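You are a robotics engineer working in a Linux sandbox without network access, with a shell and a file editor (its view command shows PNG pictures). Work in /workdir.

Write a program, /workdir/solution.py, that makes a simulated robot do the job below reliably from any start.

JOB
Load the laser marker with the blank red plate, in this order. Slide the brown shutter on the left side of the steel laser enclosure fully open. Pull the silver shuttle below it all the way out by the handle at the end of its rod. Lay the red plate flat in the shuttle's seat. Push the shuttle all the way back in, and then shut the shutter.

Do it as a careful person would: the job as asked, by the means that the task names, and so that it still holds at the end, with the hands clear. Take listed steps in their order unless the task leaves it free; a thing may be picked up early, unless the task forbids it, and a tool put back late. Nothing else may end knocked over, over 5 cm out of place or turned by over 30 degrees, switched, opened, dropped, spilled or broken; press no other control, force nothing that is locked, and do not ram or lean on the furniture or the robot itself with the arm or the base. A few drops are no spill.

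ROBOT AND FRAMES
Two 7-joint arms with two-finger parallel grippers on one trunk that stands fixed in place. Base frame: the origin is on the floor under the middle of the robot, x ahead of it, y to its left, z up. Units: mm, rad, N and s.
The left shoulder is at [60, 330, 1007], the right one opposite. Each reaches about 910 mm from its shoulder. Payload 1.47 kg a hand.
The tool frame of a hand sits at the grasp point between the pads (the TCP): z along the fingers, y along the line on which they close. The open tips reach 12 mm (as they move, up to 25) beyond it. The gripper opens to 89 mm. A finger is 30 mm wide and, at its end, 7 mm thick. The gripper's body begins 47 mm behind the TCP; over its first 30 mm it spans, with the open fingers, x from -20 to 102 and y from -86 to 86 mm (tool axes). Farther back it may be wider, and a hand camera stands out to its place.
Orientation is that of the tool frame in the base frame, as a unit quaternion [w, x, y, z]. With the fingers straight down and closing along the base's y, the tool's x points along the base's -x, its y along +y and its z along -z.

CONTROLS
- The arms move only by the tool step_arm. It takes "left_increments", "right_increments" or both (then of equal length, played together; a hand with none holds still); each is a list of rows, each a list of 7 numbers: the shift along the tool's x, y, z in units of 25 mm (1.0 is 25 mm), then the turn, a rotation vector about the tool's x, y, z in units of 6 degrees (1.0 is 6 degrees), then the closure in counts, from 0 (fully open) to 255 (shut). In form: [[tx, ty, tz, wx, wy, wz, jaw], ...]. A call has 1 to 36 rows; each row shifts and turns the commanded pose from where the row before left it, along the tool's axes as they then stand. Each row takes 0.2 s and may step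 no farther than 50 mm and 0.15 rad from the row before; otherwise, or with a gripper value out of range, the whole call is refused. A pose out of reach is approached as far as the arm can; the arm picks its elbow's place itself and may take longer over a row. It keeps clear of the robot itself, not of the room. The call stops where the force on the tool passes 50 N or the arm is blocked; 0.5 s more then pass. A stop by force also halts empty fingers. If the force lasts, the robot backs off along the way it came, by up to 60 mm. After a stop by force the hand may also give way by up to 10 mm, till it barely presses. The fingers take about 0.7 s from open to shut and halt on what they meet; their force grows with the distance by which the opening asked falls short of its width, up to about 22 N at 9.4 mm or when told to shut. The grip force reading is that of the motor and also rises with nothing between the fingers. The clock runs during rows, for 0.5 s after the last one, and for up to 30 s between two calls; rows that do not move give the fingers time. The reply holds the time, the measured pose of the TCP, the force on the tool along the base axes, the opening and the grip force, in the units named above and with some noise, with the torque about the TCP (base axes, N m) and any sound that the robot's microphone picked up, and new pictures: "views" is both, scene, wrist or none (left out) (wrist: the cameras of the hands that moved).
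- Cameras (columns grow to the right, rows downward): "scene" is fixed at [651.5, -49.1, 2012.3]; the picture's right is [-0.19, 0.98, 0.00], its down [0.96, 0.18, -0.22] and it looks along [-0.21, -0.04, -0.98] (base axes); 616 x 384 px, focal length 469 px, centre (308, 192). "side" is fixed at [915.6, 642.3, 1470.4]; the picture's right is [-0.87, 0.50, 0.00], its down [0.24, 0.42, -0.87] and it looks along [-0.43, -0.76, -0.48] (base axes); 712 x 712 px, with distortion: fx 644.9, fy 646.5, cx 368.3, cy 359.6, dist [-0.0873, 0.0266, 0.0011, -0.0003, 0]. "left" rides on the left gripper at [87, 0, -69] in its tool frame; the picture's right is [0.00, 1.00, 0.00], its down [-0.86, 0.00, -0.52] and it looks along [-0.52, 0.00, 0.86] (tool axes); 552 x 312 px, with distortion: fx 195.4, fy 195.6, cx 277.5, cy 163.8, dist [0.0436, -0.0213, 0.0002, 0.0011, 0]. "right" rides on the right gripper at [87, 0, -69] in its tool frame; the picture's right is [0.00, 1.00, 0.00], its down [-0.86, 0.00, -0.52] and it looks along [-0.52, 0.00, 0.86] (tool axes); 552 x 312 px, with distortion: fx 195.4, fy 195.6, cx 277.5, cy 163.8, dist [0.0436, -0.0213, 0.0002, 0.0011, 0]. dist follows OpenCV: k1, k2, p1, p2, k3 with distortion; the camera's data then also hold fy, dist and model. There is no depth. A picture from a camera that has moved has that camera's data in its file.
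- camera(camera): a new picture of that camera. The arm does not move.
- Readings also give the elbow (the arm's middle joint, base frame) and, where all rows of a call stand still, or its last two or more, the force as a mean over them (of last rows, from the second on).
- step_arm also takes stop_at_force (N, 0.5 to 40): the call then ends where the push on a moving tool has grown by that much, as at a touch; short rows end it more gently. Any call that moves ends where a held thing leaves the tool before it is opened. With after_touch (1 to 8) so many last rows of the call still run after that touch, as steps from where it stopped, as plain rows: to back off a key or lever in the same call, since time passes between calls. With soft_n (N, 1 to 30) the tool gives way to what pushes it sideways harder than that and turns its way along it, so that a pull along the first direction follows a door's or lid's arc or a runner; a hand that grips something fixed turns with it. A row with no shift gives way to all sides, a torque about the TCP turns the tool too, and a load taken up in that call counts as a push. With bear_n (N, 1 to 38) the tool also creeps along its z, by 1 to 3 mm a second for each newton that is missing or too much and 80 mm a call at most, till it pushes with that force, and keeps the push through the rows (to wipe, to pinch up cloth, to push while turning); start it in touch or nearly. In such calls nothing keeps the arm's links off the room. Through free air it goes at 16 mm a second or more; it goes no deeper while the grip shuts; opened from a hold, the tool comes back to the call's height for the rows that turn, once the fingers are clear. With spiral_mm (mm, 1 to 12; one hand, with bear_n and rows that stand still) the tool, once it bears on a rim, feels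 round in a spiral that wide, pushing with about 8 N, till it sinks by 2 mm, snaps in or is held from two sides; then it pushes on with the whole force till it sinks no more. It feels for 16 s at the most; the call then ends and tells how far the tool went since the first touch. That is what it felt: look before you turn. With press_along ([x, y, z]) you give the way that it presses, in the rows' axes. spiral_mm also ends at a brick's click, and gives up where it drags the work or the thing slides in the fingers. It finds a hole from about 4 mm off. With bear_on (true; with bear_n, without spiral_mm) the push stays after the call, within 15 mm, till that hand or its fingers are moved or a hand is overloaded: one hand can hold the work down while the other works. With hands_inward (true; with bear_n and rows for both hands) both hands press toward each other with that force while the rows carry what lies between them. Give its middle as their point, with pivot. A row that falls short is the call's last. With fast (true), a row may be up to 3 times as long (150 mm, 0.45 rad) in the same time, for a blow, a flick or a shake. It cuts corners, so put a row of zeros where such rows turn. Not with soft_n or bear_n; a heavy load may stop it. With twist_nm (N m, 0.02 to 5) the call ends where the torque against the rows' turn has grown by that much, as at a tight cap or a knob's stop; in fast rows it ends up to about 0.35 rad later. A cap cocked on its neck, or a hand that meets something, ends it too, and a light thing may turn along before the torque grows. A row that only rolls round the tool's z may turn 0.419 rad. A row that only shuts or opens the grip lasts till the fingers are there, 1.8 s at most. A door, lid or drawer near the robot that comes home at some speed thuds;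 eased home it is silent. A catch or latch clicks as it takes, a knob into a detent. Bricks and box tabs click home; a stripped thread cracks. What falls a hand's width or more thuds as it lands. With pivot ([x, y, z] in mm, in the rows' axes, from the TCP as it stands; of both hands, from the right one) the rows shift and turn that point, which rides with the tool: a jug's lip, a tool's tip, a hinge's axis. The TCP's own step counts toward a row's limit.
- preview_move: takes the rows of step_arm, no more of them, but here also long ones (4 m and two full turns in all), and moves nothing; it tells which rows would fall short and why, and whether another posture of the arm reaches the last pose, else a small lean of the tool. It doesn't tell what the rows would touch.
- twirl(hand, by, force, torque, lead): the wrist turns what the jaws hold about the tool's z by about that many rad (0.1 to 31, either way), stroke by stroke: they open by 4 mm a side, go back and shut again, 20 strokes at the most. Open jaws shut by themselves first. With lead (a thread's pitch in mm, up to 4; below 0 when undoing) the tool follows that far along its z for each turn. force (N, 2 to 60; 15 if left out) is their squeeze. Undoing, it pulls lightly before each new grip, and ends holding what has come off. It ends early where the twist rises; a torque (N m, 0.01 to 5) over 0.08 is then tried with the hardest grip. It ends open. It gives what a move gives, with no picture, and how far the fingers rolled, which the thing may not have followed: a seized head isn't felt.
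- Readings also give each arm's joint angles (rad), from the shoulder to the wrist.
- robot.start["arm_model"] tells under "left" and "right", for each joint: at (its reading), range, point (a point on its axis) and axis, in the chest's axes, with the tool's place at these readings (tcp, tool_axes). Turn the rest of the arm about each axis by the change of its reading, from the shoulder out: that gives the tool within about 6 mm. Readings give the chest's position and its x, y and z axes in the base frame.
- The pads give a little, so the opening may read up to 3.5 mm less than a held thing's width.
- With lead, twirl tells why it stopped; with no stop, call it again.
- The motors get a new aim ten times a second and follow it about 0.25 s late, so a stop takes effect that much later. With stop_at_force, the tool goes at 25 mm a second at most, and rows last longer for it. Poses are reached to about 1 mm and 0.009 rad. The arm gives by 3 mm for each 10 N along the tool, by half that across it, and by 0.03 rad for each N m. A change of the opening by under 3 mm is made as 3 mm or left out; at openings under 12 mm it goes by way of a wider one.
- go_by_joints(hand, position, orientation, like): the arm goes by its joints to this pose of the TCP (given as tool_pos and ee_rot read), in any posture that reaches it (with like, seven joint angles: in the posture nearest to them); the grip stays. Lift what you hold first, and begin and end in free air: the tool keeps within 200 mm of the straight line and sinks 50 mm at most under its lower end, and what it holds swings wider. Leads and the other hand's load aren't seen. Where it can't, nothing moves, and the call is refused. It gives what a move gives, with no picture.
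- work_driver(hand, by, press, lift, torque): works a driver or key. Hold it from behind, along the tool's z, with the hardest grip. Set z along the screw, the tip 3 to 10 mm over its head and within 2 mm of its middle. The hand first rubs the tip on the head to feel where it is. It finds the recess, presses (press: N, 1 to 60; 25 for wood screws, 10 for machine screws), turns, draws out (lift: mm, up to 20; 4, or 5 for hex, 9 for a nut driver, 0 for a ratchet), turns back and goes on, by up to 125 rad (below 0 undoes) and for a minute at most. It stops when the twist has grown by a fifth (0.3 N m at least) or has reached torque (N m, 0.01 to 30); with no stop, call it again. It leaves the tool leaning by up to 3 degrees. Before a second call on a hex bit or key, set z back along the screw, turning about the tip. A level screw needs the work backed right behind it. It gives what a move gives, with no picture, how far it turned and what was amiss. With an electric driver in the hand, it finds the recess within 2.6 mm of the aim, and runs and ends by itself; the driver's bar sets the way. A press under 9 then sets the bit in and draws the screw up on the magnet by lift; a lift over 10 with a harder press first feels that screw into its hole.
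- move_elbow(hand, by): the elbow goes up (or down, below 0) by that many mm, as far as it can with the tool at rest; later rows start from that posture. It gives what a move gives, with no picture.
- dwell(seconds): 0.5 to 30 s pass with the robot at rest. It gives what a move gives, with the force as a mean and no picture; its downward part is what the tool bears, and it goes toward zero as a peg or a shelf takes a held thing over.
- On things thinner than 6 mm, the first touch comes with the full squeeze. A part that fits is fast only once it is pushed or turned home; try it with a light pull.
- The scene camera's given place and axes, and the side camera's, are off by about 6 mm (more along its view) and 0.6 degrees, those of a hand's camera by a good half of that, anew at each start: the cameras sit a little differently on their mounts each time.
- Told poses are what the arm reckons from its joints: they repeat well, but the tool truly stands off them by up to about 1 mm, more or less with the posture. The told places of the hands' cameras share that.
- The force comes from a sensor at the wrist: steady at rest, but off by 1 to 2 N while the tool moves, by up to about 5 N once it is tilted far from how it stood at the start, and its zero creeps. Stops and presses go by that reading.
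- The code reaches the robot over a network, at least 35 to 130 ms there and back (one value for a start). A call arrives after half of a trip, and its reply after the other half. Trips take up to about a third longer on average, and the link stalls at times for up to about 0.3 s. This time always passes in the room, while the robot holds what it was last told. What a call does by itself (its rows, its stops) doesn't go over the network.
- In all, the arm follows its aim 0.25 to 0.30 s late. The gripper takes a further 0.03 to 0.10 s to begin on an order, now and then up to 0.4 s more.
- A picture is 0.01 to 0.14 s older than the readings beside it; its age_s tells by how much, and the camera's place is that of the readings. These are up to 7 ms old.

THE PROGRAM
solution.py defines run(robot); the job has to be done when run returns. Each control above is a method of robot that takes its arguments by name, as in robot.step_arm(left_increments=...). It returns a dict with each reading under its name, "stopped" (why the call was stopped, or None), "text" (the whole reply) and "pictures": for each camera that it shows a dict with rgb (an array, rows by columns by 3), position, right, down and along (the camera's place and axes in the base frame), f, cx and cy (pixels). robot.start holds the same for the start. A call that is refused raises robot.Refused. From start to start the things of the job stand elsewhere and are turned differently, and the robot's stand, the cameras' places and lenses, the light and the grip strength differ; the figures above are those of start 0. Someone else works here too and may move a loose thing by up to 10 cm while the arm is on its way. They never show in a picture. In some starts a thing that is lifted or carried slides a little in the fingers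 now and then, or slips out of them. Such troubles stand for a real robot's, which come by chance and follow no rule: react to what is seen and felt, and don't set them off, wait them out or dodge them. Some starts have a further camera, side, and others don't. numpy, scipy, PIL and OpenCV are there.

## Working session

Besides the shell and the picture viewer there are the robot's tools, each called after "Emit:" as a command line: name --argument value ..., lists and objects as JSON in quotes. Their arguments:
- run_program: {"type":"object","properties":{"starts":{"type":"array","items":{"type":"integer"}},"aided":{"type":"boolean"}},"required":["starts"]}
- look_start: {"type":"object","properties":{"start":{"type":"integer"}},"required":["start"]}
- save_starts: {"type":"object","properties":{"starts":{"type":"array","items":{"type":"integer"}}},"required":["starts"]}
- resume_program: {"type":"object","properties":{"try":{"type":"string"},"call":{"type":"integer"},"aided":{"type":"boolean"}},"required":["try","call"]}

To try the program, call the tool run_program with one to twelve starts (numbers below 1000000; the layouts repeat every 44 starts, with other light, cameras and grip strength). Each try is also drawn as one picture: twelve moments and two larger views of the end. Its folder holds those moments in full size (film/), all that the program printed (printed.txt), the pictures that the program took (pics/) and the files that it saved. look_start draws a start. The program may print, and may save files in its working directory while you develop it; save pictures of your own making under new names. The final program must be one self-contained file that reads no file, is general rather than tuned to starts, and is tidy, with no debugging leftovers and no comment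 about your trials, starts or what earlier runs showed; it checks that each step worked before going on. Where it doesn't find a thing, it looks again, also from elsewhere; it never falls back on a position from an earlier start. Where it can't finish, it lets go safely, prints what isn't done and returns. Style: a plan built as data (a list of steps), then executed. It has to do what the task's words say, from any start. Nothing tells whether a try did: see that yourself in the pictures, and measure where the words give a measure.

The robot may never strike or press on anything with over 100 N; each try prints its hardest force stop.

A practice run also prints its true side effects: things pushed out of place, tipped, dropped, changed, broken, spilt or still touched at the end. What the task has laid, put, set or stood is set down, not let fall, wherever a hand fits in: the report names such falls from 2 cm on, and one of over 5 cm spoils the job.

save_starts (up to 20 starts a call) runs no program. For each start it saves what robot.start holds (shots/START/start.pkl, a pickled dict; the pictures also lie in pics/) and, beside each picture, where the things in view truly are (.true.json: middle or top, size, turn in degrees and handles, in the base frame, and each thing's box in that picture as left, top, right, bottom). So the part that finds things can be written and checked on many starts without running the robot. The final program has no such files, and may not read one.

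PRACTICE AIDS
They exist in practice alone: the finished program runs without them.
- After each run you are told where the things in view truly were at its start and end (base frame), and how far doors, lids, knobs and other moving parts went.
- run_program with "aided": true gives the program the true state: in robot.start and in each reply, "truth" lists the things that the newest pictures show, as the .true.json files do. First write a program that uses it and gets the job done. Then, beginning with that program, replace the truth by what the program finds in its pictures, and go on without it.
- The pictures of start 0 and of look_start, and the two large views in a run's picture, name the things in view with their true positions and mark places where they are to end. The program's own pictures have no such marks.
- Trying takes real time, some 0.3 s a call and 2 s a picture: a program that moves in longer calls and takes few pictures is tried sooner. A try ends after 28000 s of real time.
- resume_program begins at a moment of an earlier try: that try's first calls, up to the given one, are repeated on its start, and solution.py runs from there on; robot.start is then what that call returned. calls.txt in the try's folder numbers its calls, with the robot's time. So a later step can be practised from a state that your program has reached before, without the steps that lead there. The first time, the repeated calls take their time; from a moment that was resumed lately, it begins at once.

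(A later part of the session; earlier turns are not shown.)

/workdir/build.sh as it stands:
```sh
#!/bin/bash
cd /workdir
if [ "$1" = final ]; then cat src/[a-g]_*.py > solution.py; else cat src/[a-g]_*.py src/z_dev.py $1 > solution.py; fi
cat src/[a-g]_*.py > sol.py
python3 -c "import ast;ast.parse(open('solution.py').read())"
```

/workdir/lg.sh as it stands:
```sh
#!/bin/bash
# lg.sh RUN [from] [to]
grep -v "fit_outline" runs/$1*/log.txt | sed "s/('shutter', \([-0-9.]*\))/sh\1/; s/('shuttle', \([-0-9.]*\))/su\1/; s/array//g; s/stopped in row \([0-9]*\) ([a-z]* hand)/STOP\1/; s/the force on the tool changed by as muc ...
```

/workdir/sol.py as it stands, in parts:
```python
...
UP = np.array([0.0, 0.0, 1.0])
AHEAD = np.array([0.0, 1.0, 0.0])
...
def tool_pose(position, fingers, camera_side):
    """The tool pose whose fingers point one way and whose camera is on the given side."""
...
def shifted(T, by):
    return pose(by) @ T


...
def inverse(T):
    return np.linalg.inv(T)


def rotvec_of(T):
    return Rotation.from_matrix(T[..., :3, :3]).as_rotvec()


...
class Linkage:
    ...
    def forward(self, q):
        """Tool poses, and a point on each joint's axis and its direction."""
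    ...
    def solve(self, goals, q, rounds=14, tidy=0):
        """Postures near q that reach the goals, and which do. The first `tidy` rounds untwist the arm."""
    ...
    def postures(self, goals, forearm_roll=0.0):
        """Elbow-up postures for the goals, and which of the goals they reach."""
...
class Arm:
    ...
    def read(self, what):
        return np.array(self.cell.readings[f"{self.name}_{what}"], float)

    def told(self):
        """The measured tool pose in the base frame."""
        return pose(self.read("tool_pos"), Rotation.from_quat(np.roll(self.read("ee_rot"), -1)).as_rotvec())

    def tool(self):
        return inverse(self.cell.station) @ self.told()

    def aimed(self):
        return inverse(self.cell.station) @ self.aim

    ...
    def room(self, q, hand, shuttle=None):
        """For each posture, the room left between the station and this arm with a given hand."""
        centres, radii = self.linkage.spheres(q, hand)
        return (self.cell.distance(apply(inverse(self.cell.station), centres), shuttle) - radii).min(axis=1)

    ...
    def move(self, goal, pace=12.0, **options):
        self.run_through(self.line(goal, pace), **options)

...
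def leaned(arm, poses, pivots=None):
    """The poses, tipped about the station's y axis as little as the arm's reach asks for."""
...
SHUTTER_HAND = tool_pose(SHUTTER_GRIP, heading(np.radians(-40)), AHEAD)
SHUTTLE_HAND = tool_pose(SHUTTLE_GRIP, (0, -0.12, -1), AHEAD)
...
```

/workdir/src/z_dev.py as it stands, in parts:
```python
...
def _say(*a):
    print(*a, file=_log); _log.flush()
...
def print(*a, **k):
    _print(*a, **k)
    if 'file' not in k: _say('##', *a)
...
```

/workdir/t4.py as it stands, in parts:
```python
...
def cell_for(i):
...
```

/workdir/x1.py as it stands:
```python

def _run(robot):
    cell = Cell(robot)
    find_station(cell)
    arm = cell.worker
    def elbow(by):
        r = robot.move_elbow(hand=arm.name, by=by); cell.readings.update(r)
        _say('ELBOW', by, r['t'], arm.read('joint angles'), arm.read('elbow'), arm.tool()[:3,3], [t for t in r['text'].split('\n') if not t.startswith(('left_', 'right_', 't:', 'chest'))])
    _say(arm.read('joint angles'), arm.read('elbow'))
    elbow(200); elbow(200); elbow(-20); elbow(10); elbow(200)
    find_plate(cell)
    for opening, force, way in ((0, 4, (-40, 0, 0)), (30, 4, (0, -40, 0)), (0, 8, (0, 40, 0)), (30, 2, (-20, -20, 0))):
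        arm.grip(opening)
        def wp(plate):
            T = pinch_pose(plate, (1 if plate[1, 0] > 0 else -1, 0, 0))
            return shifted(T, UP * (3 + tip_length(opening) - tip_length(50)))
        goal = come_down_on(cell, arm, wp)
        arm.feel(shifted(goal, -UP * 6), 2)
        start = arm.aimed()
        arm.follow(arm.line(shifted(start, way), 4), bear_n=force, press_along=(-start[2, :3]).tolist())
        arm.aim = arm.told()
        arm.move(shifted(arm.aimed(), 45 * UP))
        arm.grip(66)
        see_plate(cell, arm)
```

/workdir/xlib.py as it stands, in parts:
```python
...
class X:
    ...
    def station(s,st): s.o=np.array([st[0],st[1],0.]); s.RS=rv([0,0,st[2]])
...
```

```bash
cd /workdir && cat > t17.py <<'EOF'
from t4 import *
def solve_bias(L, goals, q, bias):
    q=np.array(q,float)
    for k in range(40):
        T, points, axes = L.forward(q)
        turn = rotvec_of(goals[:, :3, :3] @ T[:, :3, :3].transpose(0, 2, 1))
        error = np.hstack([(goals - T)[:, :3, 3] / 300, turn])
        Jt = np.concatenate([np.cross(axes, T[:, None, :3, 3] - points) / 300, axes], axis=2); J = Jt.transpose(0, 2, 1)
        pull = (-0.5 * (k < 30) * (q-bias) * [0, 0, 1, 0, 0, 0, 0])[..., None]
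        step = (pull + Jt @ np.linalg.solve(J @ Jt + 4e-4 * np.eye(6), error[..., None] - J @ pull))[..., 0]
        q = q + step
    return q
seen=set()
for i in range(44):
    c=cell_for(i); key=tuple(c.station[:2,3].round(-1))
    if key in seen: continue
    seen.add(key); a=c.worker; c.shutter=100.; c.shuttle=150.
    P=[leaned(a,[tool_pose((0,-3,980),-UP,AHEAD)])[0], leaned(a, [SHUTTLE_HAND, shifted(SHUTTLE_HAND, AHEAD*159)])[0], leaned(a, [SHUTTLE_HAND, shifted(SHUTTLE_HAND, AHEAD*159)])[1], SHUTTER_HAND, shifted(SHUTTER_HAND,UP*100)]
    G=c.station@np.array(P); q,ok=a.linkage.postures(G)
    out=[]
    for b in (0.4,0,-0.4,-0.8):
        qq=solve_bias(a.linkage,G,q,b); out.append(a.room(qq,np.array([[0,0,-255.,44]])).round().astype(int))
    print(i,key[0],key[1],q[:,2].round(2),*out, 'lean %.0f'%np.degrees(np.arcsin(P[1][0,2])))
EOF
python3 t17.py
```

```text
0 660.0 -190.0 [-0.   -0.02 -0.02 -0.07 -0.03] [ 12  34  37  82 102] [ 14  36  67  82 102] [ 17  40  98  82 102] [ 22  46 127  82 102] lean 2
1 610.0 -340.0 [ 0.   -0.01 -0.01  0.03  0.06] [ 19  44 133  82 107] [ 22  47 160  82 106] [ 26  51 164  82 104] [ 31  56 164  82 102] lean 0
2 610.0 -240.0 [-0.   -0.01 -0.02 -0.    0.04] [ 14  38  79  82 103] [ 16  40 112  82 103] [ 19  43 144  82 103] [ 23  48 151  82 102] lean 0
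3 710.0 -240.0 [-0.   -0.02 -0.03 -0.1  -0.05] [ 14  29  74  82 102] [ 17  34 112  82 102] [ 21  40 149  82 103] [ 26  49 156  82 103] lean 8
4 560.0 -290.0 [ 0.   -0.   -0.01  0.06  0.11] [ 17  41 103  82 105] [ 19  42 127  82 103] [ 20  44 152  82 102] [ 22  46 159  82  99] lean 0
8 660.0 -240.0 [ 0.   -0.02 -0.02 -0.05 -0.  ] [ 14  38  60  82 103] [ 16  41  96  82 103] [ 20  45 131  82 103] [ 26  52 141  82 103] lean 0
9 660.0 -290.0 [ 0.   -0.02 -0.02 -0.03  0.01] [ 15  40  92  82 104] [ 19  44 129  82 104] [ 23  49 157  82 104] [ 30  56 154  82 104] lean 0
14 560.0 -390.0 [ 0.   -0.   -0.01  0.1   0.1 ] [ 25  49 158  82 112] [ 27  51 161  82 108] [ 29  53 163  82 104] [ 32  55 165  82  99] lean 0
15 660.0 -340.0 [-0.   -0.02 -0.02 -0.02  0.02] [ 18  43 122  82 106] [ 22  47 159  82 106] [ 27  53 164  82 106] [ 35  60 162  82 105] lean 0
18 710.0 -340.0 [-0.   -0.02 -0.02 -0.07 -0.03] [ 18  43 103  82 104] [ 22  48 141  82 105] [ 28  54 151  82 106] [ 35  62 147  82 107] lean 0
21 710.0 -290.0 [ 0.   -0.02 -0.03 -0.08 -0.04] [ 15  36  89  82 103] [ 19  40 128  82 104] [ 24  46 157  82 104] [ 30  54 154  82 105] lean 4
27 260.0 -740.0 [-0.    0.    0.    1.39  1.13] [ 40  64 156 -80  56] [ 40  63 156 -80 -24] [ 39  61 157 -80 -59] [ 38  59 157 -80 -52] lean 0
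28 760.0 -290.0 [-0.   -0.03 -0.04 -0.14 -0.1 ] [ 10  33 112  82 101] [ 15  40 148  82 102] [ 21  47 168  82 103] [ 27  56 154  82 104] lean 14
```

```bash
cd /workdir && python3 - <<'EOF'
s=open('x1.py').read()
a=s.index("    def elbow"); b=s.index("    find_plate")
s=s[:a]+'''    def swing(dq):
        q0 = arm.read('joint angles')
        q = q0.copy(); q[2] += dq; q[0] -= dq
        q = arm.linkage.solve(arm.told()[None], q[None])[0][0]
        t0 = cell.readings['t']
        r = robot.go_by_joints(hand=arm.name, position=arm.read('tool_pos').tolist(), orientation=arm.read('ee_rot').tolist(), like=q.tolist()); cell.readings.update(r)
        _say('ELBOW', dq, r['t'] - t0, q0, q, arm.read('joint angles'), arm.tool()[:3,3], (inverse(arm.aim) @ arm.told())[:3,3], [t for t in r['text'].split('\\n') if not t.startswith(('left_', 'right_', 't:', 'chest'))])
        arm.aim = arm.told()
    arm.move(shifted(arm.aimed(), [0, 80, 60]))
    swing(0.2); swing(-0.6); swing(0.9); swing(-0.5)
'''+s[b:]
open('x1.py','w').write(s)
EOF
./build.sh x1.py
```

```text
(no output)
```

Emit:
run_program --starts '[13,19]' --aided true

```text
start 13: the program ran to its end; ended at 98 s after 61 calls; force stops 0; side effects: none; picture: runs/013_start13/film.png
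truly, at the start (base frame, mm): laser shutter middle [614.0, -331.0, 999.0], slid to -0.0 (shut 0.0, open 100.0); marking shuttle middle [611.0, -384.0, 948.0], slid to 0.0 (shut 0.0, open 150.0); blank plate middle [553.0, -15.0, 901.0], turned 147.0 degrees; blank plate middle [542.0, 190.0, 901.0], turned -90.0 degrees; electric screwdriver middle [875.0, -19.0, 1102.0], turned -90.0 degrees
truly, at the end (base frame, mm): laser shutter middle [614.0, -331.0, 999.0], slid to -0.0 (shut 0.0, open 100.0); marking shuttle middle [611.0, -384.0, 948.0], slid to 0.0 (shut 0.0, open 150.0); blank plate middle [552.0, -16.0, 901.0], turned 147.0 degrees; blank plate middle [542.0, 190.0, 901.0], turned -90.0 degrees; electric screwdriver middle [875.0, -19.0, 1102.0], turned -90.0 degrees
truly, parts that move: laser shutter slides from 0 (shut) to 100 (open) mm: -0 at the start, -0 to -0 on the way, -0 at the end; marking shuttle slides from 0 (shut) to 150 (open) mm: 0 at the start, 0 to 0 on the way, 0 at the end

start 19: the program ran to its end; ended at 98 s after 61 calls; force stops 0; side effects: none; picture: runs/013_start19/film.png
truly, at the start (base frame, mm): laser shutter middle [664.0, -381.0, 999.0], slid to -0.0 (shut 0.0, open 100.0); marking shuttle middle [661.0, -434.0, 948.0], slid to 0.0 (shut 0.0, open 150.0); blank plate middle [592.0, -3.0, 901.0], turned -58.0 degrees
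truly, at the end (base frame, mm): laser shutter middle [664.0, -381.0, 999.0], slid to -0.0 (shut 0.0, open 100.0); marking shuttle middle [661.0, -434.0, 948.0], slid to 0.0 (shut 0.0, open 150.0); blank plate middle [592.0, -4.0, 901.0], turned -57.0 degrees; blank plate middle [827.0, 140.0, 901.0], turned -90.0 degrees; electric screwdriver middle [925.0, -69.0, 1102.0], turned -90.0 degrees
truly, parts that move: laser shutter slides from 0 (shut) to 100 (open) mm: -0 at the start, -0 to -0 on the way, -0 at the end; marking shuttle slides from 0 (shut) to 150 (open) mm: 0 at the start, 0 to 0 on the way, 0 at the end
```

```bash
cd /workdir && grep ELBOW runs/013_start*/log.txt | cut -c1-400; ./lg.sh 013_start13 | grep -v poses_from | tail -32
```

```text
runs/013_start13/log.txt:ELBOW 0.2 1.1000000000000014 [ 0.89  0.19 -0.55  1.48  0.1   1.5  -1.22] [ 0.71  0.18 -0.34  1.48  0.06  1.49 -1.19] [ 0.75  0.18 -0.39  1.48  0.07  1.49 -1.2 ] [ -70.97  119.86 1090.2 ] [ 0.1  -1.17 -0.7 ] []
runs/013_start13/log.txt:ELBOW -0.6 1.6000000000000014 [ 0.75  0.18 -0.39  1.48  0.07  1.49 -1.2 ] [ 1.23  0.27 -0.99  1.48  0.23  1.51 -1.31] [ 1.26  0.28 -1.02  1.48  0.25  1.52 -1.32] [ -71.47  119.85 1090.  ] [-0.01 -0.5   0.2 ] []
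runs/013_start13/log.txt:ELBOW 0.9 1.7999999999999972 [ 1.26  0.28 -1.02  1.48  0.25  1.52 -1.32] [ 0.49  0.16 -0.1   1.49  0.02  1.49 -1.16] [ 0.48  0.17 -0.08  1.48  0.02  1.5  -1.16] [ -71.58  120.35 1090.4 ] [ 0.5  -0.11 -0.4 ] []
runs/013_start13/log.txt:ELBOW -0.5 1.3999999999999986 [ 0.48  0.17 -0.08  1.48  0.02  1.5  -1.16] [ 0.92  0.2  -0.59  1.48  0.11  1.5  -1.23] [ 0.88  0.19 -0.54  1.48  0.1   1.5  -1.22] [ -71.48  120.95 1090.3 ] [0.6  0.09 0.1 ] []
runs/013_start19/log.txt:ELBOW 0.2 1.1000000000000014 [ 0.82  0.35 -0.69  1.32  0.22  1.55 -1.41] [ 0.67  0.32 -0.49  1.32  0.14  1.54 -1.36] [ 0.7   0.32 -0.53  1.32  0.16  1.54 -1.37] [ -70.18  120.08 1090.1 ] [ 0.2  -0.11  0.  ] []
runs/013_start19/log.txt:ELBOW -0.6 1.6000000000000014 [ 0.7   0.32 -0.53  1.32  0.16  1.54 -1.37] [ 1.04  0.46 -1.04  1.31  0.39  1.59 -1.51] [ 1.02  0.45 -1.01  1.31  0.37  1.59 -1.5 ] [ -69.78  120.48 1090.2 ] [ 0.4  0.4 -0.1] []
runs/013_start19/log.txt:ELBOW 0.9 1.7999999999999972 [ 1.02  0.45 -1.01  1.31  0.37  1.59 -1.5 ] [ 0.38  0.29 -0.12  1.32  0.03  1.54 -1.29] [ 0.39  0.29 -0.12  1.31  0.04  1.54 -1.29] [ -69.68  120.08 1090.3 ] [-0.4  0.1 -0.1] []
runs/013_start19/log.txt:ELBOW -0.5 1.3000000000000043 [ 0.39  0.29 -0.12  1.31  0.04  1.54 -1.29] [ 0.77  0.34 -0.62  1.31  0.2   1.55 -1.39] [ 0.72  0.33 -0.56  1.31  0.18  1.55 -1.38] [ -69.98  120.28 1089.9 ] [ 0.2 -0.3  0.4] []
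66.6 r move 4 [-58. 185.2 969.6] q [ 0.78 0.33 -0.32 1.63 0.12 1.2 -2.13] F [-0.1 -0.1 -0.4] w 29.9 room 44/146 
68.0 r grip 2 [-57.6 185.1 969.9] q [ 0.78 0.33 -0.32 1.62 0.12 1.2 -2.13] F [-0.2 -0.2 -0.2] w 66.0 room 49/146 
 pic 10 right see_plate [sh-0.0, su0.0, ([-59.9, 224.0, 901.0], 147.0, 0), ([-71.1, 431.0, 901.0], -90.0, 0)]
 fit_plate (([-58.2, 224.4, 902.5]), ([ 0. , -0. , 146.8])) 
69.8 r grip 2 [-57.6 185.1 969.9] q [ 0.78 0.33 -0.32 1.62 0.12 1.2 -2.13] F [-0.1 -0. -0.2] w 0.0 room 44/146 
71.0 r travel<come_down_on 3 [-73.3 214.3 970. ] q [ 0.81 0.35 -0.3 1.6 0.1 1.22 -2.05] F [-0.2 -0.1 0.1] w 0.0 room 44/164 
 pic 11 right see_plate<come_down_on [sh-0.0, su0.0, ([-59.9, 224.0, 901.0], 147.0, 0), ([-71.1, 431.0, 901.0], -90.0, 0)]
 fit_plate (([-58. , 224.2, 902.6]), ([ 0.1, 0. , 147. ])) 
73.4 r move<come_down_on 4 [-58.1 224.5 936.2] q [ 0.79 0.42 -0.28 1.59 0.13 1.14 -2.08] F [-0.1 -0.1 0.2] w 0.0 room 11/158 
 pic 12 right see_plate<come_down_on [sh-0.0, su0.0, ([-59.9, 224.0, 901.0], 147.0, 0), ([-71.1, 431.0, 901.0], -90.0, 0)]
 fit_plate (([-57.9, 224.4, 903. ]), ([ -0. , 0. , 146.9])) 
74.3 r move<come_down_on 1 [-58.3 224.4 936.2] q [ 0.79 0.42 -0.28 1.6 0.13 1.14 -2.08] F [-0.2 -0. 0.2] w 0.0 room 11/159 
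77.5 r feel 15 [-58. 224.7 927.4] q [ 0.79 0.43 -0.27 1.61 0.13 1.12 -2.08] F [-0.2 -0.1 0.8] w 0.0 room 2/156 STOP13: 
80.3 r 11 [-56.8 261.3 924.2] q [ 0.81 0.5 -0.25 1.5 0.13 1.15 -2.02] F [ 0.02 -4.2 6.1 ] w 0.0 room -1/153 
81.7 r move 4 [-58.4 263.7 966.6] q [ 0.8 0.48 -0.24 1.42 0.12 1.25 -2. ] F [ 0. -0.1 -0.1] w 0.0 room 42/159 
83.4 r grip 2 [-58.4 263.6 966.4] q [ 0.8 0.48 -0.24 1.42 0.12 1.25 -2. ] F [ 0. -0.2 -0.1] w 66.0 room 47/159 
 pic 13 right see_plate [sh-0.0, su0.0, ([-59.9, 225.0, 901.0], 147.0, 0), ([-71.1, 431.0, 901.0], -90.0, 0)]
 fit_plate (([-58. , 224.7, 902.2]), ([ 0.1, 0. , 146.8])) 
85.0 r grip 2 [-58.4 263.5 966.4] q [ 0.8 0.48 -0.24 1.42 0.12 1.25 -2. ] F [-0.1 -0.2 -0.1] w 29.9 room 41/159 
86.2 r travel<come_down_on 3 [-74.8 217.4 970.3] q [ 0.78 0.33 -0.25 1.61 0.09 1.21 -2.05] F [-0. 0.2 -0.2] w 29.9 room 45/161 
 pic 14 right see_plate<come_down_on [sh-0.0, su0.0, ([-59.9, 225.0, 901.0], 147.0, 0), ([-71.1, 431.0, 901.0], -90.0, 0)]
 fit_plate (([-58. , 224.6, 902.7]), ([ 0.1, -0. , 146.7])) 
88.5 r move<come_down_on 4 [-58. 224.8 936.4] q [ 0.76 0.42 -0.24 1.58 0.11 1.15 -2.06] F [-0.1 -0.2 0.2] w 29.9 room 11/155 
 pic 15 right see_plate<come_down_on [sh-0.0, su0.0, ([-59.9, 225.0, 901.0], 147.0, 0), ([-71.1, 431.0, 901.0], -90.0, 0)]
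 fit_plate (([-57.9, 224.9, 902.4]), ([ 0.1, 0. , 146.8])) 
89.5 r move<come_down_on 1 [-58.3 224.8 936.4] q [ 0.76 0.42 -0.24 1.58 0.11 1.15 -2.06] F [-0.2 -0. 0.2] w 29.9 room 11/155 
92.5 r feel 15 [-58.2 225.3 927.9] q [ 0.76 0.43 -0.23 1.6 0.11 1.13 -2.06] F [-0.1 0.1 1. ] w 29.9 room 3/153 STOP12: 
94.7 r 8 [-78.1 204.8 927.4] q [ 0.76 0.33 -0.24 1.74 0.09 1.08 -2.06] F [0.49 1. 2.4 ] w 30.4 room 2/149 
96.1 r move 4 [-78. 204.8 971.8] q [ 0.75 0.3 -0.23 1.66 0.07 1.2 -2.05] F [-0.1 -0. 0.1] w 29.9 room 45/155 
97.5 r grip 2 [-78. 204.8 972.1] q [ 0.75 0.3 -0.23 1.65 0.07 1.2 -2.05] F [-0.1 -0. 0.1] w 66.0 room 53/155 
 pic 16 right see_plate [sh-0.0, su0.0, ([-59.9, 225.0, 901.0], 147.0, 0), ([-71.1, 431.0, 901.0], -90.0, 0)]
 fit_plate (([-58.4, 224.4, 902.3]), ([ 0.1, -0. , 146.5])) 
```

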